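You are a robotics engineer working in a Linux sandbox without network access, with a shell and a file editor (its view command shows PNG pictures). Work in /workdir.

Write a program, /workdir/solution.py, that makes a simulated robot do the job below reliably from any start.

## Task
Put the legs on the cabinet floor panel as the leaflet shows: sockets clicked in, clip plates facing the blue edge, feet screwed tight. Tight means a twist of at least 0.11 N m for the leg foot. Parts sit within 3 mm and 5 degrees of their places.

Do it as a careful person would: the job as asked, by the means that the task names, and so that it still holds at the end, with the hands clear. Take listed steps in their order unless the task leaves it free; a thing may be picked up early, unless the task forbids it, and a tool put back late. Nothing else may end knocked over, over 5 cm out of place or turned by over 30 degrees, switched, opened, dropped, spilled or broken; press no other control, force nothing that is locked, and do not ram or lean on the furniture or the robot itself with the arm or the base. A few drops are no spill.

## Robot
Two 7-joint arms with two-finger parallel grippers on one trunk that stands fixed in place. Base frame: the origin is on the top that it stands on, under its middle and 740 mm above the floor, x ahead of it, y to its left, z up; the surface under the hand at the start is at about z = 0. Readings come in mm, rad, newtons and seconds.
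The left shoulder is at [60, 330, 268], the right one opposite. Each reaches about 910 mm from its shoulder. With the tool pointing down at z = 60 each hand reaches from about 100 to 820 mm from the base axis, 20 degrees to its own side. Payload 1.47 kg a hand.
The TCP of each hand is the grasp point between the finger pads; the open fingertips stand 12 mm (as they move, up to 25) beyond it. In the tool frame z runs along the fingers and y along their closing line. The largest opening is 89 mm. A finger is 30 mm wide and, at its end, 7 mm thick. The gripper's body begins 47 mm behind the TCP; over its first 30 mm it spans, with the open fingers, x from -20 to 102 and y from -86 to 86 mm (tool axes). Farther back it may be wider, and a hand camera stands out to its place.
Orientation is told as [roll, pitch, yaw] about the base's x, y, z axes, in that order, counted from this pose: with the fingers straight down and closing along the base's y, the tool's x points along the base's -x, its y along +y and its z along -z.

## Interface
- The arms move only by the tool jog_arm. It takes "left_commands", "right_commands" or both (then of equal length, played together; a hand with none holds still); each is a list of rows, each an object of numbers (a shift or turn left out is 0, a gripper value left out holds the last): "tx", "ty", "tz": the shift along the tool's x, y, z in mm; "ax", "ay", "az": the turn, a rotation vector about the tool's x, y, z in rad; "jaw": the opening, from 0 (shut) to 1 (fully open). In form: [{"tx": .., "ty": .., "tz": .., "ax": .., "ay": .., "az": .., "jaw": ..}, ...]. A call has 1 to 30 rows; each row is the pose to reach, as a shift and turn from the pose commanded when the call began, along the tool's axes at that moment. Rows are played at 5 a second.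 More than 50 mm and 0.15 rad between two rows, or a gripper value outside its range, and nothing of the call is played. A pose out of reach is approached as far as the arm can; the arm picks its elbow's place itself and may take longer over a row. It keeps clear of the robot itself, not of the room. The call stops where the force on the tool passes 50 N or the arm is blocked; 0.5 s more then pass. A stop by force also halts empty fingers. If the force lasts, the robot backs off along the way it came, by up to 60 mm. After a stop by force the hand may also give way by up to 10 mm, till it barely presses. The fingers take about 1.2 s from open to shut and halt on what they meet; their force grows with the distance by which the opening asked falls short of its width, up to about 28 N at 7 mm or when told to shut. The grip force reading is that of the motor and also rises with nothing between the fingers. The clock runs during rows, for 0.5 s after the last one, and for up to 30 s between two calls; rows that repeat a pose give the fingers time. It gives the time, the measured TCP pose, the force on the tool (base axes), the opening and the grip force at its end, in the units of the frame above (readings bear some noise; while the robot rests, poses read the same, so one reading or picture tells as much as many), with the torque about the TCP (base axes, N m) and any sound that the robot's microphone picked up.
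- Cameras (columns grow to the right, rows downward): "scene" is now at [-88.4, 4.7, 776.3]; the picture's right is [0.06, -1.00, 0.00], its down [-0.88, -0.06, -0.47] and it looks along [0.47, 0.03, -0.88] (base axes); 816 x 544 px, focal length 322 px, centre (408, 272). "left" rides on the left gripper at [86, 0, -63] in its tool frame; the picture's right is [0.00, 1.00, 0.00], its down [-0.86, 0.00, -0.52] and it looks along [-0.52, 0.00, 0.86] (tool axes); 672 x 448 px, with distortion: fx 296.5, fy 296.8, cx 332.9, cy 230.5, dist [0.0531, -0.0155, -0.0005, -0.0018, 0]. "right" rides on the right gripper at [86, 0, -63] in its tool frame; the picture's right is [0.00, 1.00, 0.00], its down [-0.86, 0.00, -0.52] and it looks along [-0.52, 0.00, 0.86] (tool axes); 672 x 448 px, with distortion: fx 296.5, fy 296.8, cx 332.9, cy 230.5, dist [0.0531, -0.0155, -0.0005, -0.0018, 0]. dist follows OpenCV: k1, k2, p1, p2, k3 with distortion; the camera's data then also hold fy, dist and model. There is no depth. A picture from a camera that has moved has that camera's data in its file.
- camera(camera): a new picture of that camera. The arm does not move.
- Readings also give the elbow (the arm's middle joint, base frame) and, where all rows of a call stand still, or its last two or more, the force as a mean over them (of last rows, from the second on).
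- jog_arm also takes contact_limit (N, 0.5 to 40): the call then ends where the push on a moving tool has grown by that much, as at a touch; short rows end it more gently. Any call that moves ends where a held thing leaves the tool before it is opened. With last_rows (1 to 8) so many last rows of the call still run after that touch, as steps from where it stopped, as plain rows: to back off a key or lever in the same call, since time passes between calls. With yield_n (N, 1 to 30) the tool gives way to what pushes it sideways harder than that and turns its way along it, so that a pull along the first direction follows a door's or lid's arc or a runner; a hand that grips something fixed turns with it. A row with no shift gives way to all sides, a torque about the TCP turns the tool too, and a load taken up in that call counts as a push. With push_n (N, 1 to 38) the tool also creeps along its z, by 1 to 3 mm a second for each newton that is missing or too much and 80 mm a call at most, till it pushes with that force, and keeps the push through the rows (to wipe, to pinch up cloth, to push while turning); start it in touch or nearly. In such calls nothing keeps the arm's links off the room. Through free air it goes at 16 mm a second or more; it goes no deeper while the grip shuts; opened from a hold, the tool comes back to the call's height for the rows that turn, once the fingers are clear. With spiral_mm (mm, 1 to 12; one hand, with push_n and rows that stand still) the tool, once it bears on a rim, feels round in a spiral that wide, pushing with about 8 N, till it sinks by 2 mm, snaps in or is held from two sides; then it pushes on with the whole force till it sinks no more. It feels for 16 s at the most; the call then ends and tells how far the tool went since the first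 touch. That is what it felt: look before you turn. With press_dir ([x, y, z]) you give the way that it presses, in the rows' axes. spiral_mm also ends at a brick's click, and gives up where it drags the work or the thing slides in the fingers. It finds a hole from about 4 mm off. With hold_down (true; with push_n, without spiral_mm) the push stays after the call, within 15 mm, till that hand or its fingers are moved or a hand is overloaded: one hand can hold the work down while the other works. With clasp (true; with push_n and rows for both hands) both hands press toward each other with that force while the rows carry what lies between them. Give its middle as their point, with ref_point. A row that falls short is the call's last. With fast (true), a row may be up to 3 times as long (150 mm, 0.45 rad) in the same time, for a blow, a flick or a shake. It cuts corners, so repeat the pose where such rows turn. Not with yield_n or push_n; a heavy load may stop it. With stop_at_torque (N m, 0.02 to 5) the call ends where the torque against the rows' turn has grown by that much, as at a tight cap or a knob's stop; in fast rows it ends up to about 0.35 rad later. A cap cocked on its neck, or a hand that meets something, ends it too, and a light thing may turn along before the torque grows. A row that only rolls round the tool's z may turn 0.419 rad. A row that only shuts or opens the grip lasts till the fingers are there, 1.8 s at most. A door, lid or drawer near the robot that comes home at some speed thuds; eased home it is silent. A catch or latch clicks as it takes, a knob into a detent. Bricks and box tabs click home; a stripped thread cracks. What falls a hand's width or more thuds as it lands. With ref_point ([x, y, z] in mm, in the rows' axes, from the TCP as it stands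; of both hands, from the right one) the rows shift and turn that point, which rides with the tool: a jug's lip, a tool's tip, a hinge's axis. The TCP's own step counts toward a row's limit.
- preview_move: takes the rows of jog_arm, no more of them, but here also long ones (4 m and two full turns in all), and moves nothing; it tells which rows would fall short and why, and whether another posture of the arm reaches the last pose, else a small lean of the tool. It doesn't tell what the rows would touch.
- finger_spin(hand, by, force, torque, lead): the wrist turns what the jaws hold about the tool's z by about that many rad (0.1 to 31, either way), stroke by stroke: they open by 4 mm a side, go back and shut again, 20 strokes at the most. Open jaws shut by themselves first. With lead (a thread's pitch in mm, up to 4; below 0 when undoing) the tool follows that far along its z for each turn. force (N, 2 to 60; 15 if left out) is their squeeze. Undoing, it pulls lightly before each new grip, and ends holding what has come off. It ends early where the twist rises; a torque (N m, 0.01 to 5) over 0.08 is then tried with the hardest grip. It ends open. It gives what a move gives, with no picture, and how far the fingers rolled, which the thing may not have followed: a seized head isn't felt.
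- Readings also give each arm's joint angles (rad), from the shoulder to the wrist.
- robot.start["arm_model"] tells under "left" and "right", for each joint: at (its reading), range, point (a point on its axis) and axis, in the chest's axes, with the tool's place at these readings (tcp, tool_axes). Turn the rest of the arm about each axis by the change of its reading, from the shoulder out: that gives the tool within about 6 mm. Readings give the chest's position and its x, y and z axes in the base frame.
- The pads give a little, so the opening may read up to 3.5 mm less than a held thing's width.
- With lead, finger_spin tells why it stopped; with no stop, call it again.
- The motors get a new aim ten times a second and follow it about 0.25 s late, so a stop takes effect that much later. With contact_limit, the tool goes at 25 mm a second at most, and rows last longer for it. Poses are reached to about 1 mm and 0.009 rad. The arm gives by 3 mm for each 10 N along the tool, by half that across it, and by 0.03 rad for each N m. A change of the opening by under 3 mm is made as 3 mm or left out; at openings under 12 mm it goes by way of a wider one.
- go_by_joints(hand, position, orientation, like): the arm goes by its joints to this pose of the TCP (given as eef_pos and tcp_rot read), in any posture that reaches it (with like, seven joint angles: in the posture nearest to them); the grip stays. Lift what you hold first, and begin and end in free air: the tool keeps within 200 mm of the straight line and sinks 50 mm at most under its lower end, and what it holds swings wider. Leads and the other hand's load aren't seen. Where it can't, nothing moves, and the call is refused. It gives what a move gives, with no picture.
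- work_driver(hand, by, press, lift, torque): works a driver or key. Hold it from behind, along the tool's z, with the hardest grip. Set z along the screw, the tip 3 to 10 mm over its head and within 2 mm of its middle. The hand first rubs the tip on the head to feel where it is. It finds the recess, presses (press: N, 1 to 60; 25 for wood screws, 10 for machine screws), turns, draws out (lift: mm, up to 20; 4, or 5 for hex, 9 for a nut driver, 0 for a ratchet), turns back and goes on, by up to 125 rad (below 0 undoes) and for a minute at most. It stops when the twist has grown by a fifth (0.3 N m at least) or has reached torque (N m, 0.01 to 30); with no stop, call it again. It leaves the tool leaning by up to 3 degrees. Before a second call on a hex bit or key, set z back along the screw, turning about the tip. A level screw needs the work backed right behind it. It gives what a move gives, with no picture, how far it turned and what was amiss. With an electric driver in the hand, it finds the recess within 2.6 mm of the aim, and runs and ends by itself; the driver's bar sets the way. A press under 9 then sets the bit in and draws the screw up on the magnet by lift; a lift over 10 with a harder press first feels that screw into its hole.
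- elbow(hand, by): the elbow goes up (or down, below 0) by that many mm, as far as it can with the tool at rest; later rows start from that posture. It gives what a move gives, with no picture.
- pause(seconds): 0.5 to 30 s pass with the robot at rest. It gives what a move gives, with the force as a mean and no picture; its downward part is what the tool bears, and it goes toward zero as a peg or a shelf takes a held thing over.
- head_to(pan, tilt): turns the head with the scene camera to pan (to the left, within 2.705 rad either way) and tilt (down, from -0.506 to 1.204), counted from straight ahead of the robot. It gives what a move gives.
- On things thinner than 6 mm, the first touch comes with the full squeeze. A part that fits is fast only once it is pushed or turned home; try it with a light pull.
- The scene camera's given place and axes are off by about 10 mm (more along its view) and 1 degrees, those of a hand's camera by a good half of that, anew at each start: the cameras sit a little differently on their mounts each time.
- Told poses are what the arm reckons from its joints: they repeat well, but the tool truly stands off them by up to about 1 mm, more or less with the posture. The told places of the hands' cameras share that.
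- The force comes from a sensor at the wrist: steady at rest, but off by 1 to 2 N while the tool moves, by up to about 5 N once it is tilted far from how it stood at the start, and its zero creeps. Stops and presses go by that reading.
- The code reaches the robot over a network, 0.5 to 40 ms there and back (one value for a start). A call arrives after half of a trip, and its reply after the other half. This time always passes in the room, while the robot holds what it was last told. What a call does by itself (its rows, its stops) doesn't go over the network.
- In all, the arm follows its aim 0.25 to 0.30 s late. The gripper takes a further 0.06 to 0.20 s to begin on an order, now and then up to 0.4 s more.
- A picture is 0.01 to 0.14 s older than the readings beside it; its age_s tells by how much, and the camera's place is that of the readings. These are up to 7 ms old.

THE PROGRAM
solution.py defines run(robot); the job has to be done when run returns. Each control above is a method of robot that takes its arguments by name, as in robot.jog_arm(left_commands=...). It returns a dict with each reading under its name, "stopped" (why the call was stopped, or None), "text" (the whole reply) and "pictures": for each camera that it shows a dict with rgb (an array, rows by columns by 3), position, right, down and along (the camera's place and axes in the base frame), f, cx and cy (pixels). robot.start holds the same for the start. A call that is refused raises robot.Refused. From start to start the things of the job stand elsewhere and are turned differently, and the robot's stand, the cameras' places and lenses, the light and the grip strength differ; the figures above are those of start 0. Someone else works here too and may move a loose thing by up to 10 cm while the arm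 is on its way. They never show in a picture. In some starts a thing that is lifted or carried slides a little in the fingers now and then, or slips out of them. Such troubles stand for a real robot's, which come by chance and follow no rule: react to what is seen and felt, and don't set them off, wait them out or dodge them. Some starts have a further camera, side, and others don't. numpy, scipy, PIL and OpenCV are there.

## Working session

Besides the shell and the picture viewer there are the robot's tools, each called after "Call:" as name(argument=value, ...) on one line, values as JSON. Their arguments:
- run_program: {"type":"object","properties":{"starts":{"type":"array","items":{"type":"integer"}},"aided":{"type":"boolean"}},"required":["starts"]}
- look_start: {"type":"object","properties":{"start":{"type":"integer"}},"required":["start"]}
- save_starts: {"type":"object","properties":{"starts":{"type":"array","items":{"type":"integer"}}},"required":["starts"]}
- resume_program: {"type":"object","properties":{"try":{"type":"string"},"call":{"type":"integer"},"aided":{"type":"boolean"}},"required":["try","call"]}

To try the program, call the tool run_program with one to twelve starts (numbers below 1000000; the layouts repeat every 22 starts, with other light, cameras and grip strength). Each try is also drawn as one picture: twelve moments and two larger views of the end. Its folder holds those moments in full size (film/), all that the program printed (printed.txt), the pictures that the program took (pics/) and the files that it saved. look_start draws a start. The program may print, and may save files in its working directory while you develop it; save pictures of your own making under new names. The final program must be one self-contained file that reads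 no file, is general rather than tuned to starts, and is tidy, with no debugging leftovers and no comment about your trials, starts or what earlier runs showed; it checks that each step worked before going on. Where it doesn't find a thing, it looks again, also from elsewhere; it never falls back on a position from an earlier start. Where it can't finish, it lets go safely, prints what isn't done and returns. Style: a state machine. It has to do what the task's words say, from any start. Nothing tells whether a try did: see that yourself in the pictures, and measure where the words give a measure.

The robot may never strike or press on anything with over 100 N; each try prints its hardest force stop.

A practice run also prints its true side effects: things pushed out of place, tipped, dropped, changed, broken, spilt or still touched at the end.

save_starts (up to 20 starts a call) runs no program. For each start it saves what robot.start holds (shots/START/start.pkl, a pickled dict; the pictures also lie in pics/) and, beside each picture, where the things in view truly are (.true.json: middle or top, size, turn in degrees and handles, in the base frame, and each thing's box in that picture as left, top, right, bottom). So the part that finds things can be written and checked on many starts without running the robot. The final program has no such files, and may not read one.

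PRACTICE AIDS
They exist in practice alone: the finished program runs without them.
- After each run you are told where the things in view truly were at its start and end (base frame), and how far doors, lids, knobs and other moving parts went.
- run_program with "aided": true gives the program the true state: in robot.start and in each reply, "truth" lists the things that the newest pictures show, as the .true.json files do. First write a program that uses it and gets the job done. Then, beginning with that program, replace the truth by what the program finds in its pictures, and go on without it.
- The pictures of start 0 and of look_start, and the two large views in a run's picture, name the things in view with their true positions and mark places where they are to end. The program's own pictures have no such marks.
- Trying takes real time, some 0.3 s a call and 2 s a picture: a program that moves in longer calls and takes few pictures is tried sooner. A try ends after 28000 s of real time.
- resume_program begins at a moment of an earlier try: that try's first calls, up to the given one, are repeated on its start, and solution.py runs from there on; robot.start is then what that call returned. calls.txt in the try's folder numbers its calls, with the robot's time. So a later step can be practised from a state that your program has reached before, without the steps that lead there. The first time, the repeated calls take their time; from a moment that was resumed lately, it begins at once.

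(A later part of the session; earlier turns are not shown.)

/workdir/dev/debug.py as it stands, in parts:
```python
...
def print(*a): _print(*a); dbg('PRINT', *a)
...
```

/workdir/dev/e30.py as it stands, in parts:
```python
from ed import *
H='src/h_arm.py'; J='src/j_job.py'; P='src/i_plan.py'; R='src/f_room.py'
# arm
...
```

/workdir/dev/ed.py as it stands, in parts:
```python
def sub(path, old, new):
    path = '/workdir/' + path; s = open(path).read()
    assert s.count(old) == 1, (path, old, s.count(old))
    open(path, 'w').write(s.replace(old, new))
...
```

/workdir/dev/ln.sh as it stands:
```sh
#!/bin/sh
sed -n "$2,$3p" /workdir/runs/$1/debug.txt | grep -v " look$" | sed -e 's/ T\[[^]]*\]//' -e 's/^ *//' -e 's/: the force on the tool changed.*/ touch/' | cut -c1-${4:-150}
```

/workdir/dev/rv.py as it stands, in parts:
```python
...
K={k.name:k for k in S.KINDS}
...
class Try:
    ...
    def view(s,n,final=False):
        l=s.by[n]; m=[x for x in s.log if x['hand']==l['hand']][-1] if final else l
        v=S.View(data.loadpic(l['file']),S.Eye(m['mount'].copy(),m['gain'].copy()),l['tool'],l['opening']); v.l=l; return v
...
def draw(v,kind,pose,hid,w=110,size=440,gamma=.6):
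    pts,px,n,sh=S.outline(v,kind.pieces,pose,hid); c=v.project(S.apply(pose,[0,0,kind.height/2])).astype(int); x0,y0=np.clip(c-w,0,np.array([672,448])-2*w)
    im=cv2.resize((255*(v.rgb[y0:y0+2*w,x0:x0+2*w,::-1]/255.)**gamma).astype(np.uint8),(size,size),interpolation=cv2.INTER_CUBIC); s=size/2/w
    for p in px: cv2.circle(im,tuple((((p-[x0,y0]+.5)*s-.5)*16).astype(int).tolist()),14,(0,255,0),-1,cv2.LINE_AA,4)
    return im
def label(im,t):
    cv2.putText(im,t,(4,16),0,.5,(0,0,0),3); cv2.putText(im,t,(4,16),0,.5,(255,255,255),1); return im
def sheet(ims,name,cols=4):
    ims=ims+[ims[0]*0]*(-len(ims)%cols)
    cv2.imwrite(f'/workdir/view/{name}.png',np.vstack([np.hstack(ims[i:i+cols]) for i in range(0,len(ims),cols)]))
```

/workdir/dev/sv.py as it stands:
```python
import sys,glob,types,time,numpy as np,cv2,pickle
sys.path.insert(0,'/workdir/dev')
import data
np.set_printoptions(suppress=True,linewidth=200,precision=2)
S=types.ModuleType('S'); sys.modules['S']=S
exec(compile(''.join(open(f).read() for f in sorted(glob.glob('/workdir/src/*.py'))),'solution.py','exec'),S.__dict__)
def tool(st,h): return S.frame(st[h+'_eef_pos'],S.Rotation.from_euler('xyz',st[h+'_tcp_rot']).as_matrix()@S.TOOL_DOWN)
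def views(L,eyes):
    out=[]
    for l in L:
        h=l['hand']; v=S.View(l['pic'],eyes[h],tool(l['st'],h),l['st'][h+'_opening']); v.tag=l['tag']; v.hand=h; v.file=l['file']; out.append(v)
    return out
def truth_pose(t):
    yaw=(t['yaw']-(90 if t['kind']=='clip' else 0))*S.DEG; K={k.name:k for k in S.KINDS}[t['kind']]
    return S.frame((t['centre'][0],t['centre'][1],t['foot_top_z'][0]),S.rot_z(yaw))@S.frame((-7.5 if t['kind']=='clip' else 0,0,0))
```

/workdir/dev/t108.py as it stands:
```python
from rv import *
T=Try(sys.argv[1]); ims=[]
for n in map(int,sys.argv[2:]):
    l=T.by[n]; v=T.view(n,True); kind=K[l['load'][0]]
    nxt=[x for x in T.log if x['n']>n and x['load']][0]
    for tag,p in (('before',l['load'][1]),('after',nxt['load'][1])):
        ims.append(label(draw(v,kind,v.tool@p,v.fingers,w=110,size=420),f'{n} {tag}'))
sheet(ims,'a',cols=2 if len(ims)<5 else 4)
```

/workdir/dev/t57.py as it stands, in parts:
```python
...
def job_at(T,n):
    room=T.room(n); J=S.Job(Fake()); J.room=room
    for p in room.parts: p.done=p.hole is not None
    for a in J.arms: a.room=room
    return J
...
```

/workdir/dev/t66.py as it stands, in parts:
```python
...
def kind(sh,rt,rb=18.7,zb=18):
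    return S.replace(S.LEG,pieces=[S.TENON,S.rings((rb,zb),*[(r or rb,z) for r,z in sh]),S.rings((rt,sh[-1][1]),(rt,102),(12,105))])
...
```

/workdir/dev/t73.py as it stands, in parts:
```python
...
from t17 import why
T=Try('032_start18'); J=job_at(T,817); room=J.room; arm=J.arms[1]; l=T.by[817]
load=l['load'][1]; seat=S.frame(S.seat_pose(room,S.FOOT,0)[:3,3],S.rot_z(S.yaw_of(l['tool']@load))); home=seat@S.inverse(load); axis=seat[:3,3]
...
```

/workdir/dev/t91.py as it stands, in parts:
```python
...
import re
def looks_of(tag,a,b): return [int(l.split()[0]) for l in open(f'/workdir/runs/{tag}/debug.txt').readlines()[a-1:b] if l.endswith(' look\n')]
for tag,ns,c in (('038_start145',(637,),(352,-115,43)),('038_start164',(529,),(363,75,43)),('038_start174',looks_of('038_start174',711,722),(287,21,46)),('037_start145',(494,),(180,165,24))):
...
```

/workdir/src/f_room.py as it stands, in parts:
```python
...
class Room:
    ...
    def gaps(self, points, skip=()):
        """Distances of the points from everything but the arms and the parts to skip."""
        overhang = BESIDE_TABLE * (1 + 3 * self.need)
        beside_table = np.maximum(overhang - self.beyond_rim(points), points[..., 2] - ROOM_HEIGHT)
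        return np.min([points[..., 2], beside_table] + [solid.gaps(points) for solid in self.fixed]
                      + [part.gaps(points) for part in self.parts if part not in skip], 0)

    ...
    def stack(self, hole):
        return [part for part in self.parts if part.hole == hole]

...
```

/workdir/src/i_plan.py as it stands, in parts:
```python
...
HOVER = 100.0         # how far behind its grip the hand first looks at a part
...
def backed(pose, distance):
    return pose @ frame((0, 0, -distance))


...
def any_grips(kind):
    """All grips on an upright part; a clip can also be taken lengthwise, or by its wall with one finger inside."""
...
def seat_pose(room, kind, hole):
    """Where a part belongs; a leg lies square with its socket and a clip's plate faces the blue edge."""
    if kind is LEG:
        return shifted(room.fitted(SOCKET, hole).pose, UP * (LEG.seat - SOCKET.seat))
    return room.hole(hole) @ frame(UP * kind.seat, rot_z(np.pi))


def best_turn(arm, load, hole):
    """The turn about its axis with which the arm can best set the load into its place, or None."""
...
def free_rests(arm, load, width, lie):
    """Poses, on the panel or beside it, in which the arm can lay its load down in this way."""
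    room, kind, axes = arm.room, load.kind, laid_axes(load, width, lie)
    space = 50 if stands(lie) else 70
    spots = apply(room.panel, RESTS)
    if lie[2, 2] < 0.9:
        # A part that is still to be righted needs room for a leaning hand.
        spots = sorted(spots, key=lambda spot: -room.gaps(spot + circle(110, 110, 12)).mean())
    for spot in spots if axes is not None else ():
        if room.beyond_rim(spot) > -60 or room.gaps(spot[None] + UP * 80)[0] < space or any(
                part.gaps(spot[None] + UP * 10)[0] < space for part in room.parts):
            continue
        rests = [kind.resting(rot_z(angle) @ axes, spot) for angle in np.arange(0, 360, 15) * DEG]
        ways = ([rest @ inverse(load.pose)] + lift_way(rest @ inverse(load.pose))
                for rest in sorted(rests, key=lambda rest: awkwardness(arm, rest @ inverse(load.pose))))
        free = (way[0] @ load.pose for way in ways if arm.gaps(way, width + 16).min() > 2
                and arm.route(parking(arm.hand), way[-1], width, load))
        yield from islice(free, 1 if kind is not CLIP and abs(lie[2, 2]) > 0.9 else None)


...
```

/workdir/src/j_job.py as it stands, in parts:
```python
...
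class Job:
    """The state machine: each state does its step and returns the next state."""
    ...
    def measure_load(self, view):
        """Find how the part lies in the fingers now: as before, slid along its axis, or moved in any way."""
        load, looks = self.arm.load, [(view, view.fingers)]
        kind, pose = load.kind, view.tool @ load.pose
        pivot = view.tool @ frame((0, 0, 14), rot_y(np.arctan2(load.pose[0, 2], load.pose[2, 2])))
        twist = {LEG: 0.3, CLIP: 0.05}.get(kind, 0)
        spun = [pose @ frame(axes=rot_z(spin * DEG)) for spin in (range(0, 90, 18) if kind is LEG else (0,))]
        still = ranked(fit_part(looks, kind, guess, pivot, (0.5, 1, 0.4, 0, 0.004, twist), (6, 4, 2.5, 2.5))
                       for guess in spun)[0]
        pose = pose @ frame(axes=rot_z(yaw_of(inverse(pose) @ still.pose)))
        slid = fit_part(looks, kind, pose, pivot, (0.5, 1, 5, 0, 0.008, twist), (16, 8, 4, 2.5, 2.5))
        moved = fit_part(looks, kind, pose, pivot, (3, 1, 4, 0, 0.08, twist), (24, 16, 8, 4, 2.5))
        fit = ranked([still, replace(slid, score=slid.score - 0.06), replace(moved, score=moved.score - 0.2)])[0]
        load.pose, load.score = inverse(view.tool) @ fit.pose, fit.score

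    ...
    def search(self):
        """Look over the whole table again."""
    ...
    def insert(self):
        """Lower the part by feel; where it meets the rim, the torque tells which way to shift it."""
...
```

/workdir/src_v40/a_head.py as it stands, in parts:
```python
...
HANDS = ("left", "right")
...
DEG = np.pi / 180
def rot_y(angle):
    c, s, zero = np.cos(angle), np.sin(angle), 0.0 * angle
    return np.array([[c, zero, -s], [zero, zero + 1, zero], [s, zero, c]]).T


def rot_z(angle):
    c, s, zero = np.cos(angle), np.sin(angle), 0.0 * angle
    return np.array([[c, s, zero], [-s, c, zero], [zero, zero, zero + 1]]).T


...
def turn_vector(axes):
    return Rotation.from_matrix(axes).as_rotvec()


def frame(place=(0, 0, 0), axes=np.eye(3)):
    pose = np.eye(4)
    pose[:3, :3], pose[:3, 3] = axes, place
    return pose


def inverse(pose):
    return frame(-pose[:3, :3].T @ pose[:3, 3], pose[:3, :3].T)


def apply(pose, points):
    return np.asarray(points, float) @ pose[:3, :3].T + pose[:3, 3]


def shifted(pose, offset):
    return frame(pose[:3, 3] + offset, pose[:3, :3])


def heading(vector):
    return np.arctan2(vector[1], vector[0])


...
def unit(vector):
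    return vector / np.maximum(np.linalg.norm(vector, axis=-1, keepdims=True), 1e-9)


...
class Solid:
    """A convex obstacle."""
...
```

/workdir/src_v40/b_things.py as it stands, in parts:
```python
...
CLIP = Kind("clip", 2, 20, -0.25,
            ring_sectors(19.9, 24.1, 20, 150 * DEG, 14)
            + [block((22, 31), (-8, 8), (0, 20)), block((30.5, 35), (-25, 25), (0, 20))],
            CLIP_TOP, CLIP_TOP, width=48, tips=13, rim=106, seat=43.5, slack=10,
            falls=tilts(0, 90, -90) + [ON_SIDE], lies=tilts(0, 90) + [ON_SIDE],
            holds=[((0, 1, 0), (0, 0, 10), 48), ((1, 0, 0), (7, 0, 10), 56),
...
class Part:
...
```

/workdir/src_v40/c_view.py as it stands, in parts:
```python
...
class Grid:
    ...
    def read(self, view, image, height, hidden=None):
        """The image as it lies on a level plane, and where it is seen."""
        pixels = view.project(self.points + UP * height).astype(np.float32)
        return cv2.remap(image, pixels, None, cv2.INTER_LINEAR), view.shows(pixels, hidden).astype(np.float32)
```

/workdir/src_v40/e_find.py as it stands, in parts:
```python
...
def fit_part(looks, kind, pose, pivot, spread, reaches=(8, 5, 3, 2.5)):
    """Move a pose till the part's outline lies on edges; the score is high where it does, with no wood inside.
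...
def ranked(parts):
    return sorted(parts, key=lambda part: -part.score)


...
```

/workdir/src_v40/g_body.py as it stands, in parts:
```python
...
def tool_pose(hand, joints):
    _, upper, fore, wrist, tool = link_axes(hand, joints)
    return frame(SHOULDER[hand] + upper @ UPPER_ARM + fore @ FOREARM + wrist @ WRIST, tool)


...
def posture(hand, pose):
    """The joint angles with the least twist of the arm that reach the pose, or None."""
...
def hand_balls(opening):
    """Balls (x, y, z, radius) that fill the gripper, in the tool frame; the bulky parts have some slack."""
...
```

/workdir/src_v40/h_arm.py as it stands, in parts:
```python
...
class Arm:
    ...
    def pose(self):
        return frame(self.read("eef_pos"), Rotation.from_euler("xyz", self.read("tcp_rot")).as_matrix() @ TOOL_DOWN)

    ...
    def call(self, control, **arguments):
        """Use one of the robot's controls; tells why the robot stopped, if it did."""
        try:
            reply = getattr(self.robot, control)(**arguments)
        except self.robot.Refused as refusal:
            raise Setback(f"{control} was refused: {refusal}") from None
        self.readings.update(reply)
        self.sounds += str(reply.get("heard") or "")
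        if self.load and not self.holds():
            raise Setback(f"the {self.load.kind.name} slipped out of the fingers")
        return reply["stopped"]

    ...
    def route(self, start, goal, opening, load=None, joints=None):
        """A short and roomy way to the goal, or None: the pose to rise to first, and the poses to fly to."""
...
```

```bash
cd /workdir/dev; cat > t109.py <<'E'
from t57 import *
import re
def dev(hand,a,b):
    P=np.array([S.tool_pose(hand,q)[:3,3] for q in np.linspace(a,b,40)]); d=S.unit(P[-1]-P[0]); L=np.linalg.norm(P[-1]-P[0])
    s=np.clip((P-P[0])@d,0,L); return np.linalg.norm(P-P[0]-s[:,None]*d,axis=1).max(), min(P[0,2],P[-1,2])-P[:,2].min()
for tag in ['032_start18','037_start148','038_start162','038_start163','039_start187','040_start203','040_start214']:
    L=open(f'/workdir/runs/{tag}/debug.txt').read().split('\n'); T=Try(tag)
    for i,l in enumerate(L):
        if 'was refused' in l:
            n=int(L[i-1].split()[0]); j=[x for x in L[i:i+4] if 'joints' in x and 'PRINT' not in x]
            st=[x for x in L[:i] if x.startswith('==')]; pk=[x for x in st if 'pick' in x][-1]
            if not j: print(tag,'no joints'); continue
            hand=j[0].split()[1]; q=np.array(eval(j[0][j[0].index('['):]))
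            print(tag,i,st[-1][:14],pk[8:80],hand,q)
            if 'aim' not in st[-1]: continue
            v=[x for x in T.log if x['n']<n][-1]; J=job_at(T,v['n']); arm=J.arms[S.HANDS.index(hand)]; hole=int(pk.split('hole ')[1][0])
            load=S.Part(K[v['load'][0]],v['load'][1]); a=S.best_turn(arm,load,hole)
            if a is None: continue
            goal=S.shifted(S.seat_pose(J.room,load.kind,hole)@S.frame(axes=S.rot_z(a))@S.inverse(load.pose),S.UP*(load.kind.rim-load.kind.seat+75))
            r=arm.route(S.tool_pose(hand,q),goal,load.kind.width,load,q)
            for p in r[1:]:
                b=S.posture(hand,p); print('   to',p[:3,3].round(),b,'dev,sink',np.round(dev(hand,q,b)),'gaps',arm.gaps([S.tool_pose(hand,x) for x in np.linspace(q,b,12)],load.kind.width,(),load,list(np.linspace(q,b,12))).round()); q=b
E
python3 t109.py
```

```text
032_start18 192 == put_down cp cpu50 left socket [352.2, 181.2, 52.7] hole None lean 10 room 17 op 71 left [ 0.62 -0.31 -0.08  2.25 -0.08  1.38 -0.26]
037_start148 564 == aim cpu49 cpu49 right clip [310.6, 120.2, 19.0] hole 0 lean 30 room 16 op 62 right [ 1.13 -0.06  0.06  2.06 -0.58  1.13 -1.45]
   to [237. 263. 214.] [1.07 1.08 0.18 0.47 0.26 1.93 0.96] dev,sink [31.  0.] gaps [106.  81.  68.  71.  86.  78.  62.  52.  48.  40.  32.  29.]
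038_start162 396 == put_down cp cpu48 right leg [319.9, -41.9, 38.9] hole None lean 30 room 9 op 52 right [ 0.33 -0.21 -0.06  2.5   0.59  1.08  1.27]
038_start163 646 == put_down cp cpu80 right leg [407.8, 12.8, 38.8] hole None lean -40 room 17 op 52 right [ 0.41 -0.18 -0.02  2.39  0.94  1.23  1.02]
039_start187 296 == put_down cp cpu48 left socket [271.8, 138.4, 51.0] hole None lean -50 room 17 op 71 left [ 1.3  -0.15  0.23  2.4  -0.58  1.55  2.53]
039_start187 302 == put_down cp cpu48 left socket [271.8, 138.4, 51.0] hole None lean -50 room 17 op 71 left [ 1.38 -0.2   0.15  2.35 -0.58  1.64  2.48]
039_start187 308 == put_down cp cpu48 left socket [271.8, 138.4, 51.0] hole None lean -50 room 17 op 71 left [ 1.39 -0.2   0.15  2.35 -0.58  1.64  2.48]
039_start187 645 == put_down cp cpu94 left leg [235.7, 46.4, 38.8] hole None lean 30 room 17 op 52 left [ 0.67 -0.47 -0.27  2.53  0.41  1.24  1.35]
039_start187 652 == put_down cp cpu94 left leg [235.7, 46.4, 38.8] hole None lean 30 room 17 op 52 left [ 0.68 -0.53 -0.27  2.38  0.38  1.41  1.45]
040_start203 483 == aim cpu42 cpu42 right clip [310.3, 120.1, 19.0] hole 0 lean 30 room 16 op 62 right [ 1.11 -0.06  0.08  2.07 -0.57  1.13 -1.46]
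   to [236. 263. 214.] [1.05 1.03 0.22 0.55 0.23 1.89 0.96] dev,sink [27.  0.] gaps [105.  81.  65.  66.  78.  75.  58.  47.  43.  42.  33.  30.]
040_start214 542 == aim cpu46 cpu45 right clip [310.0, 119.8, 19.0] hole 0 lean 30 room 16 op 62 right [ 1.13  0.05  0.04  2.2  -0.67  0.92 -1.31]
   to [284. 187. 254.] [0.91 0.71 0.17 0.98 0.26 1.83 0.8 ] dev,sink [23.  0.] gaps [53. 62. 75. 90. 85. 83. 85. 89. 75. 65. 81. 80.]
```

```bash
cd /workdir/dev; cat > t110.py <<'E'
from rv import *
T=Try('041_start231'); l=T.by[494]; view=T.view(494); kind=S.CLIP; p0=l['load'][1]
looks=[(view,view.fingers)]; pose=view.tool@p0; pivot=view.tool@S.frame((0,0,14),S.rot_y(np.arctan2(p0[0,2],p0[2,2]))); ims=[]
def show(tag,f):
    d=S.inverse(pose)@f.pose; print(tag,round(f.score,2),round(f.shown,2),d[:3,3],S.turn_vector(d[:3,:3])/S.DEG); ims.append(label(draw(view,kind,f.pose,view.fingers,w=110,size=320),f'{tag} {f.score:.2f}'))
show('still',S.fit_part(looks,kind,pose,pivot,(0.5,1,0.4,0,0.004,.05),(6,4,2.5,2.5)))
show('slid',S.fit_part(looks,kind,pose,pivot,(0.5,1,5,0,0.008,.05),(16,8,4,2.5,2.5)))
show('moved',S.fit_part(looks,kind,pose,pivot,(3,1,4,0,0.08,.05),(24,16,8,4,2.5)))
for dz in (3,6,9):
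    show(f'down{dz}',S.fit_part(looks,kind,pose@S.frame((0,0,-dz)),pivot,(0.5,1,2,0,0.008,.05),(6,4,2.5,2.5)))
for a in (-8,8):
    show(f'tilt{a}',S.fit_part(looks,kind,pivot@S.frame(axes=S.rot_y(a*S.DEG))@S.inverse(pivot)@pose,pivot,(2,.3,3,0,0.05,.02),(12,8,4,2.5)))
sheet(ims,'a')
E
python3 t110.py; grep -h "load " /workdir/runs/04[01]_*/debug.txt /workdir/runs/03[5-9]_*/debug.txt | python3 -c "
import sys,re,numpy as np
for l in sys.stdin:
    m=re.search(r'load (\w+) s([\d.]+).*moved (\[.*?\]) (\[.*?\])',l)
    if not m: continue
    t,r=np.array(eval(m[3])),np.array(eval(m[4]))
    if m[1]=='leg': r[2]=0
    if np.linalg.norm(t)>2.5 or np.linalg.norm(r)>4: print(m[1],m[2],t,r)
" | sort | head -90
```

```text
still 0.11 0.64 [0.25 0.53 0.35] [-0.    0.02  3.09]
slid 0.23 0.68 [-0.32  0.78 -3.18] [-0.04  0.16  8.37]
moved 0.42 0.76 [ 5.31 -2.23 -1.71] [ -1.07   3.95 -23.2 ]
down3 0.24 0.68 [-0.13  0.94 -3.16] [-0.05  0.19  5.18]
down6 0.2 0.66 [ 0.2  -0.24 -3.22] [-0.03  0.11 -0.15]
down9 0.04 0.73 [ 0.19 -0.86 -8.37] [-0.    0.01  3.3 ]
tilt-8 0.13 0.51 [-2.96 -1.12  2.24] [ 0.52 -1.32  2.22]
tilt8 0.64 0.58 [-2.4  -1.    0.05] [-1.47  5.07  1.24]
clip 0.21 [ 4.7 -2.5 -1.4] [ -1.    4.  -23.3]
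clip 0.26 [ -0.3 -15.6  -5.4] [-22.5  -0.2  -1.8]
clip 0.26 [ 2.4 -2.9 -0.8] [-0.   0.  -0.7]
clip 0.30 [-0.1  0.  -1.1] [-0.   0.3 -6.4]
clip 0.38 [-0.4  1.3 -1.2] [-0.1  0.3  6.4]
clip 0.39 [0.2 0.3 0. ] [0.  0.  4.1]
clip 0.41 [0.2 1.  0.1] [-0.   0.1  4.6]
clip 0.56 [0.4 0.  0.4] [ 0.  -0.   4.3]
clip 0.67 [-2.5  0.5 -0.4] [-0. -0. -5.]
foot 0.66 [ 3.5 -0.4 -1.9] [ 0.   0.1 -0. ]
foot 0.74 [13.1  2.4 -4.2] [-0.2  1.2  0. ]
foot 0.92 [ 0.9  0.3 -2.4] [ 0.  -0.1  0. ]
leg 0.32 [0.6 0.8 4.3] [0.1 0.1 0. ]
leg 0.56 [ -0.1   0.1 -10.2] [0.1 0.  0. ]
leg 0.57 [  0.1   0.9 -10.1] [ 0.2 -0.2  0. ]
leg 0.58 [0.9 1.1 2.7] [-1.  -0.2  0. ]
leg 0.59 [ 0.  -0.   3.2] [-0.1 -0.   0. ]
leg 0.59 [-0.5  0.6 -9.4] [0.3 0.5 0. ]
leg 0.62 [ 0.5 -0.1 -9.3] [-1.6  0.1  0. ]
leg 0.65 [ 2.   3.5 -0.1] [-1.3  4.6  0. ]
leg 0.73 [ 0.5 -1.3  2.3] [ 0.1 -0.5  0. ]
leg 0.73 [ 1.1 -2.6 -2.7] [-0.8  0.1  0. ]
leg 0.73 [ 1.4 -0.3  0. ] [-4.1 -0.2  0. ]
leg 0.77 [-0.7  0.1 -7.6] [1.6 2.1 0. ]
leg 0.78 [ 0.   0.1 -4.2] [ 0.2 -0.   0. ]
leg 0.79 [-0.1  0.5 -4.2] [ 0.2 -0.2  0. ]
leg 0.82 [ 0.4 -0.2  2.7] [-0.1 -0.   0. ]
socket 0.41 [-11.1 -11.9   9. ] [-22.5  18.9  -0.1]
socket 0.61 [ 0.6 -0.5 -6.6] [-0.1 -0.   0. ]
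socket 0.75 [ 0.1 -0.3 -6.4] [-0.  0. -0.]
socket 0.76 [-1.  -2.3  2.7] [ 2.5 -0.5 -0. ]
socket 0.78 [-0.2 -0.  -6.3] [ 0.  0. -0.]
socket 0.80 [ 0.3 -0.3 -4.5] [-0.2 -0.1 -0. ]
socket 0.82 [ 0.1  0.4 -4.4] [0.1 0.  0. ]
socket 0.82 [-0.4 -0.5 -3.5] [-0.1 -0.2  0. ]
socket 0.83 [  0.1  -0.2 -12.4] [ 0.1 -0.3 -0. ]
socket 0.83 [-0.5  0.1 -4.5] [ 0. -0. -0.]
socket 0.88 [ 0.1  0.2 -6.2] [0.6 0.4 0. ]
socket 0.88 [ 0.6  0.1 -4. ] [-0.1 -0.1  0. ]
socket 0.91 [ -0.1  -0.1 -13. ] [ 0.  -0.1 -0. ]
socket 0.91 [ 0.1 -0.6 -3.5] [ 0.1 -0.   0. ]
socket 0.92 [ 0.4 -0.5 -2.7] [0.1 0.  0. ]
socket 0.92 [2.6 1.3 3. ] [ 0.5 -0.6 -0. ]
socket 0.94 [-0.4  0.1 -4.9] [ 0.1 -0.3  0. ]
socket 0.94 [-0.6  0.5 -5.1] [ 0.4 -0.4 -0. ]
```

View /workdir/view/a.png

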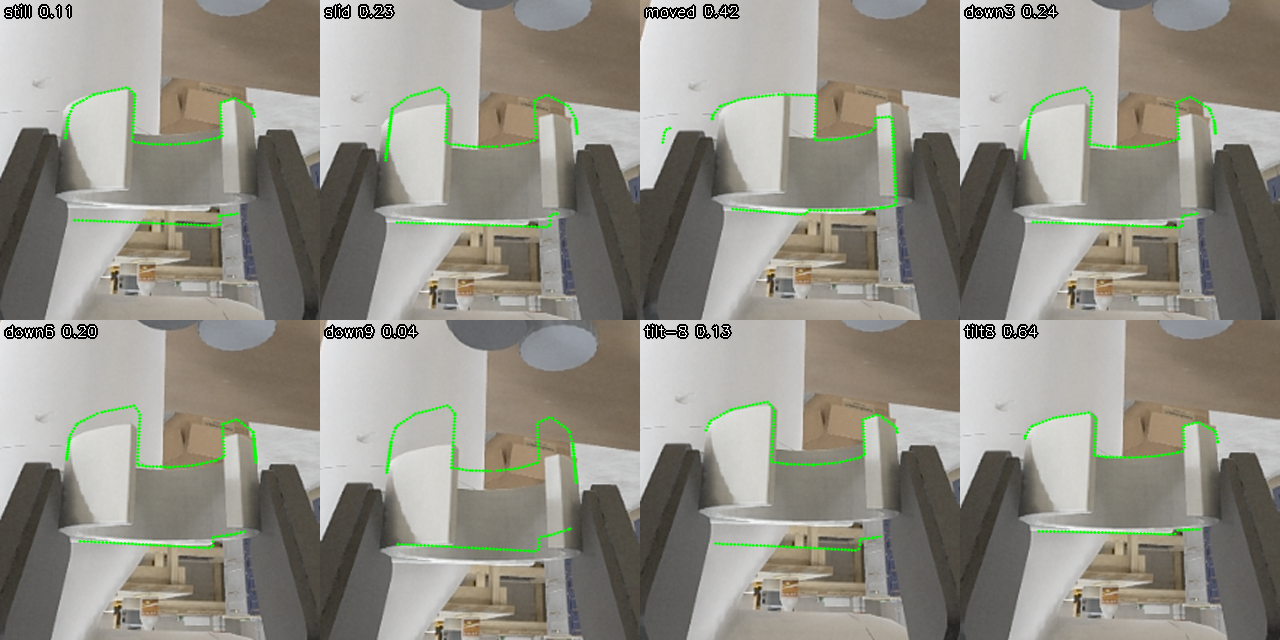

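```bash
cd /workdir; cat > /tmp/e.py <<'E'
import sys; sys.path.insert(0,'/workdir/dev')
from ed import *
sub('src/j_job.py','''        moved = fit_part(looks, kind, pose, pivot, (3, 1, 4, 0, 0.08, twist), (24, 16, 8, 4, 2.5))
        fit = ranked([still, replace(slid, score=slid.score - 0.06), replace(moved, score=moved.score - 0.2)])[0]
''','''        tipped = [pivot @ frame(axes=rot_y(angle * DEG)) @ inverse(pivot) @ pose for angle in (8, -8)]
        moves = [fit_part(looks, kind, guess, pivot, (2, 0.3, 3, 0, 0.05, twist), (12, 8, 4, 2.5)) for guess in tipped]
        moved = ranked(moves + [fit_part(looks, kind, pose, pivot, (3, 1, 4, 0, 0.08, twist), (24, 16, 8, 4, 2.5))])[0]
        fit = ranked([still, replace(slid, score=slid.score - 0.06), replace(moved, score=moved.score - 0.2)])[0]
''')
sub('src/i_plan.py','''        free = (way[0] @ load.pose for way in ways if arm.gaps(way, width + 16).min() > 2
''','''        free = (way[0] @ load.pose for way in ways if arm.gaps([*way, backed(way[0], HOVER)], width + 16).min() > 2
''')
E
python3 /tmp/e.py; cd dev; cat > t111.py <<'E'
from rv import *
import types
src=''.join(open(f).read() for f in sorted(glob.glob('/workdir/src_v40/*.py'))); O=types.ModuleType('O'); sys.modules['O']=O; exec(compile(src,'o','exec'),O.__dict__)
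oldm=types.FunctionType(O.Job.measure_load.__code__,S.__dict__)
n=0; ims=[]
for d in sorted(glob.glob('/workdir/runs/04[01]_*')+glob.glob('/workdir/runs/03[79]_*'))[int(sys.argv[1])::2]:
    try: T=Try(d.split('/')[-1])
    except Exception as e: print(d,'skip'); continue
    for l in T.log:
        if not l['load'] or l['state'] not in('pick','aim','put_down'): continue
        v=T.view(l['n']); R=[]
        for f in (oldm,S.Job.measure_load):
            J=types.SimpleNamespace(arm=types.SimpleNamespace(load=S.Part(K[l['load'][0]],l['load'][1].copy()))); f(J,v); R.append(J.arm.load)
        n+=1; dd=S.inverse(R[0].pose)@R[1].pose; t,r=dd[:3,3],S.turn_vector(dd[:3,:3])/S.DEG
        if np.linalg.norm(t)>.7 or np.linalg.norm(r)>1.5:
            print(d[-12:],l['n'],l['state'],l['load'][0],round(R[0].score,2),round(R[1].score,2),t,r,flush=True)
            ims+=[label(draw(v,p.kind,v.tool@p.pose,v.fingers,w=130,size=320),f"{d[-3:]} {l['n']} {w} {p.score:.2f}") for w,p in zip(('old','new'),R)]
print(n)
if ims: sheet(ims[:16],'ab'[int(sys.argv[1])])
E
(timeout 560 python3 t111.py 0 > a.txt &  timeout 560 python3 t111.py 1 > b.txt; wait); cat a.txt b.txt
```

```text
039_start157 381 pick leg 0.32 0.35 [-1.47  3.19 -4.04] [  4.05   1.51 -26.41]
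040_start209 495 aim clip 0.38 0.54 [-3.82 -2.    2.78] [-0.56  4.23 -1.97]
041_start231 494 aim clip 0.21 0.48 [-8.8  -2.44  1.46] [-1.81  1.34 27.48]
763
039_start189 325 pick leg 0.69 0.72 [ 0.42 -0.56 -0.33] [-1.39 -0.44  5.34]
040_start207 255 pick leg 0.65 0.68 [1.02 0.95 1.35] [ 3.72 -4.19 -1.45]
690
```

View /workdir/view/a.png

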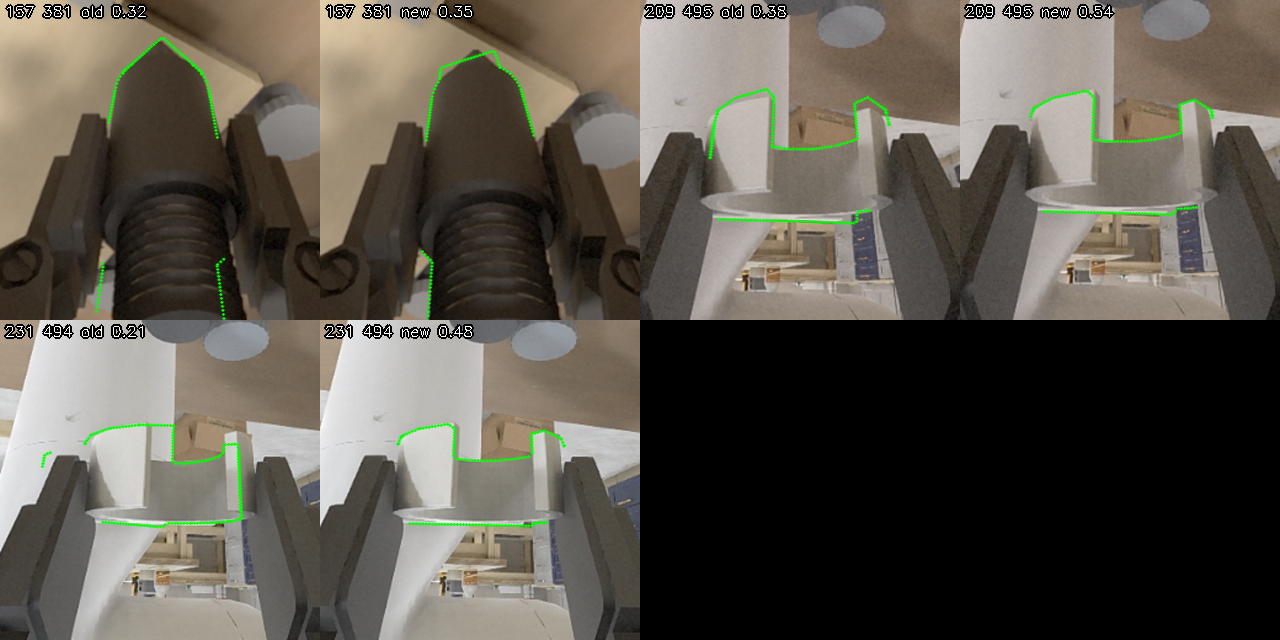

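View /workdir/view/b.png

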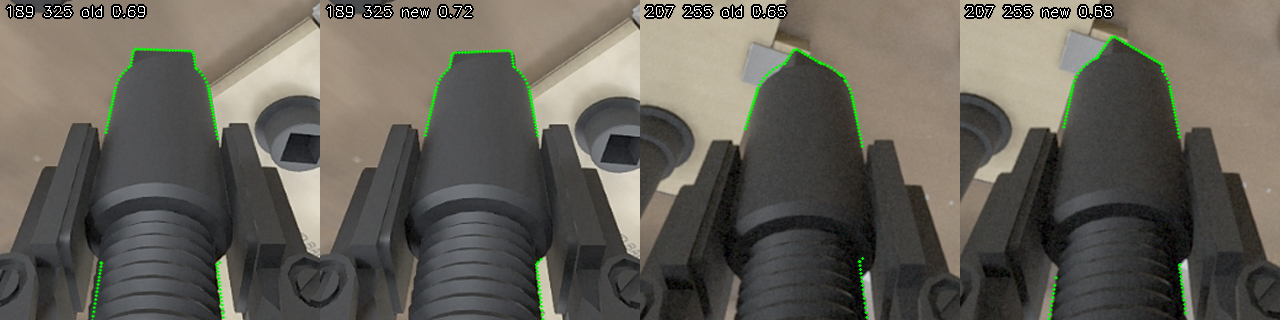

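```bash
cd /workdir; dev/ln.sh 040_start209 465 495 135; echo; dev/ln.sh 040_start209 572 590 135; echo;  dev/ln.sh 040_start205 458 474 135; dev/ln.sh 040_start211 118 160 135
```

```text
load leg s0.54 in tool [-0.65, 0.25, 75.1] ax[0.4, -0.0] yaw179.2 moved [0.5, -0.5, -0.1] [-0.0, 0.0, 66.1]
panel [0.5, -0.22, 0.08] 0.0
fitted socket 3 s0.99 off [-0.4, 0.1, 1.0] [-0.2, -0.1, 89.5]
== aim cpu51
347 t530 l go_  [345.1 30.3 193.7] [0.0 0.3 -110.0] F[0.1 0.0 -0.5] op38.0  
load leg s0.48 in tool [-0.32, 0.29, 75.21] ax[0.4, -0.0] yaw179.7 moved [-0.3, 0.0, -0.1] [0.0, 0.0, -0.6]
panel [0.22, -0.11, 0.14] 0.0
fitted socket 3 s1.00 off [-0.4, 0.0, 1.1] [-0.0, -0.2, 0.7]
== insert cpu51
349 t533 l jog3 cont8 [345.2 30.3 130.4] [-0.1 0.3 -109.1] F[0.1 0.4 0.6] op38.0 stopped in row 3 (left hand) touch
PRINT Setback: the left arm did not arrive: stopped in row 3 (left hand) touch
== recover cpu51
joints left [0.754, -0.04, 0.058, 2.389, -0.003, 0.796, 2.051]
350 t535 l jog6  [344.8 30.3 220.5] [-0.1 0.3 -109.1] F[0.0 -0.1 -0.9] op38.0  
== aim cpu52
351 t541 l go_  [345.5 30.0 193.7] [0.0 0.6 -19.5] F[0.0 0.0 -0.6] op38.0  
load leg s0.59 in tool [-0.34, 0.19, 75.28] ax[0.4, -0.0] yaw-177.8 moved [0.0, -0.1, -0.1] [-0.0, -0.0, -2.5]
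panel [0.27, -0.0, 0.0] 0.04
fitted socket 3 s1.00 off [-0.1, -0.3, 1.1] [0.2, -0.1, -0.2]
== insert cpu52
353 t545 l jog3 cont8 [346.2 29.4 130.2] [-0.1 0.2 -17.4] F[-0.2 0.2 0.9] op38.0 stopped in row 3 (left hand) touch
PRINT Setback: the left arm did not arrive: stopped in row 3 (left hand) touch
== recover cpu52
joints left [0.881, -0.038, -0.072, 2.388, 0.0, 0.794, -2.637]
354 t547 l jog6  [345.4 29.6 220.4] [-0.1 0.1 -17.4] F[0.1 -0.1 -0.9] op38.0  
== aim cpu52
== put_down cpu52
355 t552 l go_  [259.8 170.8 194.4] [-0.2 0.3 137.2] F[0.1 0.0 -0.7] op38.0  

loose [('f', 72.0, 432.0, 1.0), ('c', 158.0, 395.0, 0.9), ('f', 412.0, -185.0, 1.0), ('f', 53.0, 228.0, 0.9), ('f', 143.0, -68.0, 0.9)]
== pick cpu57 left clip [158.0, 394.8, 0.0] hole None lean 40 room 9 op 62
406 t645 l jog1  [175.6 30.1 176.2] [-0.4 0.1 180.0] F[-0.2 0.0 0.0] op61.9  
407 t646 l jog1  [175.5 29.9 201.5] [-0.4 0.2 180.0] F[0.1 -0.2 -0.2] op61.9  
408 t650 l go_  [203.5 460.1 216.9] [-0.1 -40.0 -125.0] F[0.3 -0.7 -0.5] op61.9  
409 t654 l jog5 cont8 [203.9 458.3 107.8] [-0.2 -40.1 -125.6] F[0.1 -0.5 0.0] op61.9  
411 t658 l jog3 cont8 [181.9 425.8 60.5] [0.3 -39.8 -125.3] F[0.2 -0.4 -0.3] op61.9  
413 t658 l jog1  [181.9 425.8 60.3] [-0.2 -40.1 -125.6] F[0.4 -0.5 -0.2] op61.9  
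414 t661 l jog10 cont6 [174.7 415.1 45.1] [0.0 -40.1 -125.6] F[-0.4 0.0 1.6] op61.9 stopped in row 8 (left hand) touch
PRINT Setback: the fingers met something on their way to the clip
== recover cpu57
joints left [-0.757, -0.075, -0.031, 2.8, 0.113, 1.114, 0.075]
415 t662 l jog1  [174.8 415.1 45.0] [0.0 -40.1 -125.6] F[-0.3 0.0 -0.2] op74.1  
416 t664 l jog6  [174.4 415.4 135.1] [0.0 -40.0 -125.6] F[-0.3 0.1 -0.2] op74.1  
417 t665 l jog1  [174.3 415.3 134.8] [0.0 -40.1 -125.6] F[-0.1 0.1 -0.3] op88.9  
== choose cpu57
loose [('f', 72.0, 432.0, 1.0), ('c', 159.0, 393.0, 0.9, '?'), ('f', 412.0, -185.0, 1.0), ('f', 53.0, 228.0, 0.9), ('f', 143.0, -68.0, 

== pick cpu41 right clip [74.4, -236.3, 0.0] hole None lean 40 room 11 op 62
326 t529 r jog1  [397.3 -477.6 141.9] [0.0 20.1 139.1] F[-0.4 0.3 1.3] op61.6  
327 t531 r jog4  [397.0 -388.0 181.5] [0.0 20.3 139.1] F[-0.5 0.3 1.4] op61.6  
328 t534 r go_  [101.6 -161.7 217.6] [0.2 -39.6 -110.5] F[0.3 -0.2 1.4] op61.6  
329 t539 r jog5 cont8 [102.1 -163.5 107.1] [-0.1 -40.6 -110.5] F[0.3 -0.2 1.6] op61.6  
331 t542 r jog3 cont8 [87.8 -199.1 59.9] [-0.2 -39.8 -109.8] F[0.3 -0.1 1.7] op61.6  
333 t543 r jog1  [87.0 -200.1 60.8] [0.2 -40.1 -110.1] F[0.1 0.0 1.8] op61.6  
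334 t545 r jog10 cont6 [82.2 -211.5 44.9] [0.4 -40.1 -110.2] F[0.2 -0.3 1.8] op61.6 stopped in row 7 (right hand) touch
PRINT Setback: the fingers met something on their way to the clip
== recover cpu42
joints right [1.208, -0.136, 0.099, 2.864, 0.066, 1.114, 0.028]
335 t546 r jog1  [82.3 -211.6 44.9] [0.3 -40.1 -110.7] F[0.0 -0.3 -0.1] op73.6  
336 t548 r jog6  [82.6 -211.8 135.6] [0.3 -40.0 -110.7] F[0.0 -0.2 -0.2] op73.6  
337 t549 r jog1  [82.6 -211.7 135.4] [0.3 -40.1 -110.7] F[-0.1 -0.1 -0.2] op88.8  
== choose cpu42
load socket s0.98 in tool [-0.02, -0.85, 42.05] ax[-0.1, 0.0] yaw10.2 moved [0.0, 0.7, -0.4] [0.0, -0.1, 0.0]
panel [-0.35, -0.27, 0.1] -0.04
== insert cpu24
98 t157 r jog3 cont8 [385.5 -279.0 64.6] [0.0 -0.4 -124.9] F[-0.4 0.1 0.3] op45.2  
99 t158 r jog2  [385.3 -280.0 64.6] [0.0 -0.3 -125.0] F[0.3 1.0 0.2] op45.2  
100 t158 r jog2  [385.8 -280.0 64.6] [-0.1 -0.4 -125.0] F[-1.9 1.4 0.8] op45.2  
101 t160 r jog16 cont4 [385.8 -279.9 64.6] [0.0 -0.3 -125.0] F[1.0 -0.6 -0.4] op45.2 stopped in row 3 (right hand) touch
102 t161 r jog3  [386.6 -279.6 64.5] [-0.2 -0.4 -125.0] F[-3.5 -0.1 7.9] op45.2  
103 t162 r jog2  [386.3 -280.1 64.7] [-0.3 -0.2 -124.8] F[-0.1 1.8 0.4] op45.2  
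104 t162 r jog2  [386.2 -279.9 64.6] [-0.1 -0.3 -124.9] F[1.1 -0.6 -0.8] op45.2  
105 t163 r jog2  [386.1 -279.1 64.6] [0.0 -0.5 -124.9] F[0.7 -3.7 -0.1] op45.2  
106 t164 r jog2  [385.6 -278.9 64.8] [0.0 -0.6 -125.0] F[0.2 -6.2 0.4] op45.2  
107 t165 r jog17 cont4 [385.7 -278.7 64.9] [0.0 -0.8 -125.1] F[0.5 1.6 0.1] op45.2 stopped in row 3 (right hand) touch
108 t166 r jog3  [385.7 -278.9 64.7] [-0.1 -0.6 -124.8] F[-3.2 -1.4 8.0] op45.2  
109 t167 r jog2  [385.7 -278.9 64.8] [-0.1 -0.6 -125.0] F[-1.2 -0.9 3.0] op45.2  
110 t168 r jog2  [385.6 -279.0 64.8] [-0.1 -0.4 -124.9] F[0.3 1.7 0.0] op45.2  
111 t169 r jog2  [386.0 -279.4 64.8] [-0.3 -0.4 -124.8] F[-1.2 3.9 2.6] op45.2  
112 t171 r jog17 cont4 [385.9 -279.4 64.5] [-0.2 -0.2 -124.8] F[2.1 0.9 -3.0] op45.2 stopped in row 4 (right hand) touch
113 t172 r jog3  [386.1 -279.5 64.4] [-0.2 -0.3 -124.8] F[-0.6 0.1 3.8] op45.2  
114 t173 r jog2  [386.0 -279.5 64.5] [-0.2 -0.2 -124.8] F[2.6 1.1 -3.5] op45.2  
115 t174 r jog2  [385.8 -280.1 64.7] [-0.3 -0.1 -124.8] F[2.4 2.8 -3.7] op45.2  
116 t174 r jog2  [385.4 -280.2 64.9] [-0.2 0.1 -124.8] F[4.5 3.9 -4.3] op45.2  
117 t175 r jog2  [385.2 -280.2 65.2] [0.0 0.2 -124.8] F[5.8 3.3 -3.8] op45.2  
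118 t177 r jog17 cont4 [384.9 -280.2 65.1] [0.1 0.4 -124.9] F[-0.8 0.0 -0.1] op45.2 stopped in row 4 (right hand) touch
119 t178 r jog3  [385.3 -280.1 64.8] [0.1 0.0 -124.9] F[-1.7 -1.0 5.5] op45.2  
120 t179 r jog2  [385.1 -280.1 65.0] [0.1 0.2 -124.8] F[0.1 -0.6 0.6] op45.2  
121 t180 r jog17 cont4 [384.9 -280.2 65.1] [0.2 0.4 -124.9] F[-0.8 0.9 -0.7] op45.2 stopped in row 4 (right hand) touch
122 t181 r jog3  [385.2 -280.1 64.8] [0.1 0.0 -124.9] F[-1.5 -0.2 5.4] op45.2  
123 t182 r jog2  [385.0 -280.0 65.0] [0.2 0.2 -124.8] F[0.1 0.3 0.6] op45.2  
124 t183 r jog2  [385.0 -279.7 64.9] [0.1 -0.1 -124.9] F[-0.4 -1.4 1.5] op45.2  
125 t184 r jog2  [385.1 -279.7 64.8] [0.0 -0.2 -124.9] F[-2.0 -1.4 3.0] op45.2  
126 t185 r jog2  [385.6 -279.9 64.8] [-0.1 -0.3 -124.9] F[-3.6 -1.1 3.5] op45.2  
127 t186 r jog17 cont4 [385.4 -279.8 64.9] [-0.1 -0.3 -124.9] F[0.2 -0.1 -2.3] op45.2 stopped in row 3 (right hand) touch
128 t187 r jog3  [386.2 -279.7 64.5] [-0.1 -0.3 -124.9] F[-2.8 -0.8 5.0] op45.2  
129 t188 r jog2  [385.9 -279.7 64.6] [-0.1 -0.3 -124.9] F[1.0 -0.3 -3.9] op45.2  
PRINT Setback: the socket did not go in
== recover cpu24
joints right [0.134, -0.136, 0.021, 2.737, 0.002, 0.546, -0.808]
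130 t190 r jog6  [386.0 -279.9 154.3] [-0.1 -0.2 -124.9] F[0.6 -0.3 -4.7] op45.2  
== aim cpu24
131 t191 r jog1 cont8 [386.5 -279.5 136.3] [-0.1 -0.2 -124.9] F[0.7 -0.7 -4.2] op45.2  
load socket s0.91 in tool [-0.12, -0.73, 55.04] ax[-0.3, 0.0] yaw10.2 moved [-0.1, -0.1, -13.0] [0.0, -0.1, -0.0]
```

```bash
cd /workdir/dev; cat > t112.py <<'E'
from rv import *
solids=[S.Solid(p) for p in S.CLIP.pieces]
for g in S.any_grips(S.CLIP):
    out=[]
    for slack in (14,7):
        B=S.hand_balls(g.width+slack); pts=np.stack([S.apply(S.backed(g.pose,d),B[:,:3]) for d in range(0,60,2)])
        out.append(min((s.gaps(pts)-B[:,3]).min() for s in solids))
    if min(out)<2: print(g.width,'closing',round(S.heading(g.pose[:3,1])/S.DEG),'lean',round(g.lean/S.DEG),'from x',round(-g.pose[0,2],2),np.round(out,1))
E
python3 t112.py; python3 t108.py 040_start209 346 348 352 356; sed -n 452,466p ../runs/040_start209/debug.txt | cut -c1-150;  sed -n 494,530p ../runs/040_start209/debug.txt | grep "load\|==\|STOP\|stopped" | cut -c1-150
```

```text
48 closing -106 lean 30 from x 0.48 [ 1.3 -0.2]
48 closing 74 lean -30 from x 0.48 [ 1.3 -0.2]
48 closing -106 lean 40 from x 0.62 [-1.2 -3.2]
48 closing 74 lean -40 from x 0.62 [-1.2 -3.2]
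48 closing -98 lean 40 from x 0.64 [3.6 1.4]
48 closing 82 lean -40 from x 0.64 [3.6 1.4]
48 closing -82 lean 40 from x 0.64 [3.6 1.4]
48 closing 98 lean -40 from x 0.64 [3.6 1.4]
48 closing -74 lean 30 from x 0.48 [ 1.3 -0.2]
48 closing 106 lean -30 from x 0.48 [ 1.3 -0.2]
48 closing -74 lean 40 from x 0.62 [-1.2 -3.2]
48 closing 106 lean -40 from x 0.62 [-1.2 -3.2]
   336 t516 l jog2 cont8 [324.0 -238.2 137.7] [0.0 0.2 110.5] F[-0.3 0.0 0.9] T[0.00 -0.05 0.00] op51.5  
   337 look
   338 t516 l jog1  [325.1 -237.7 136.7] [0.0 0.2 110.0] F[-0.5 -0.1 1.1] T[0.01 -0.08 -0.01] op51.5  
   339 t517 l jog2  [323.7 -238.2 136.7] [0.0 0.3 110.0] F[-0.4 -0.1 0.7] T[0.02 -0.07 0.00] op51.5  
   340 t518 l jog2  [324.7 -238.2 137.0] [0.0 0.2 110.0] F[-0.5 0.0 0.9] T[0.00 -0.07 0.00] op51.5  
   341 t522 l jog16 cont6 [324.8 -238.3 74.8] [0.0 0.2 110.0] F[0.0 -0.1 0.0] T[0.02 0.00 0.00] op51.5  
   342 t524 l jog1  [324.8 -238.4 75.1] [0.0 0.3 110.0] F[0.0 0.0 0.4] T[0.01 0.01 -0.01] op38.0  
   343 t525 l jog5  [324.4 -238.3 175.2] [0.0 0.2 110.0] F[0.0 0.2 -1.0] T[-0.02 0.00 0.00] op38.0  
   344 look
  load leg s0.80 in tool [-0.85, 0.89, 74.99] ax[0.4, -0.0] yaw-114.7 moved [-0.9, -0.1, 0.1] [0.1, 0.0, 34.4]
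== aim cpu51
   345 t528 l go_  [345.0 31.0 193.5] [-0.3 0.5 -134.0] F[0.1 -0.1 -0.6] T[0.03 0.00 0.00] op38.0  
   346 look
  load leg s0.54 in tool [-0.65, 0.25, 75.1] ax[0.4, -0.0] yaw179.2 moved [0.5, -0.5, -0.1] [-0.0, 0.0, 66.1]
  panel [0.5, -0.22, 0.08] 0.0
  load leg s0.59 in tool [0.06, 0.79, 84.66] ax[-0.1, -0.2] yaw154.1 moved [-0.5, 0.6, -9.4] [0.3, 0.5, 28.2]
   359 t559 l jog14 cont2.5 [261.0 169.9 106.1] [0.2 0.0 137.1] F[-0.2 0.1 0.9] T[0.00 -0.04 0.00] op38.0 stopped in row 8 (left hand): the force on t
== choose cpu53
== pick cpu53 left leg [260.2, 170.1, 19.0] hole 3 lean 0 room 17 op 52
  load leg s0.89 in tool [-0.22, 0.35, 75.08] ax[0.2, 0.1] yaw161.2 moved [0.1, 0.3, 0.2] [-0.0, -0.1, -1.0]
== aim cpu54
  load leg s0.76 in tool [-0.37, -0.11, 74.98] ax[0.4, 0.1] yaw69.4 moved [-0.0, -0.5, 0.1] [-0.2, -0.1, 91.9]
== insert cpu54
   378 t590 l jog24 cont8 [345.9 30.7 101.5] [0.2 0.3 -130.3] F[1.3 0.7 1.0] T[-0.03 -0.04 0.03] op38.0 stopped in row 24 (left hand): the force on th
== let_go cpu54
```

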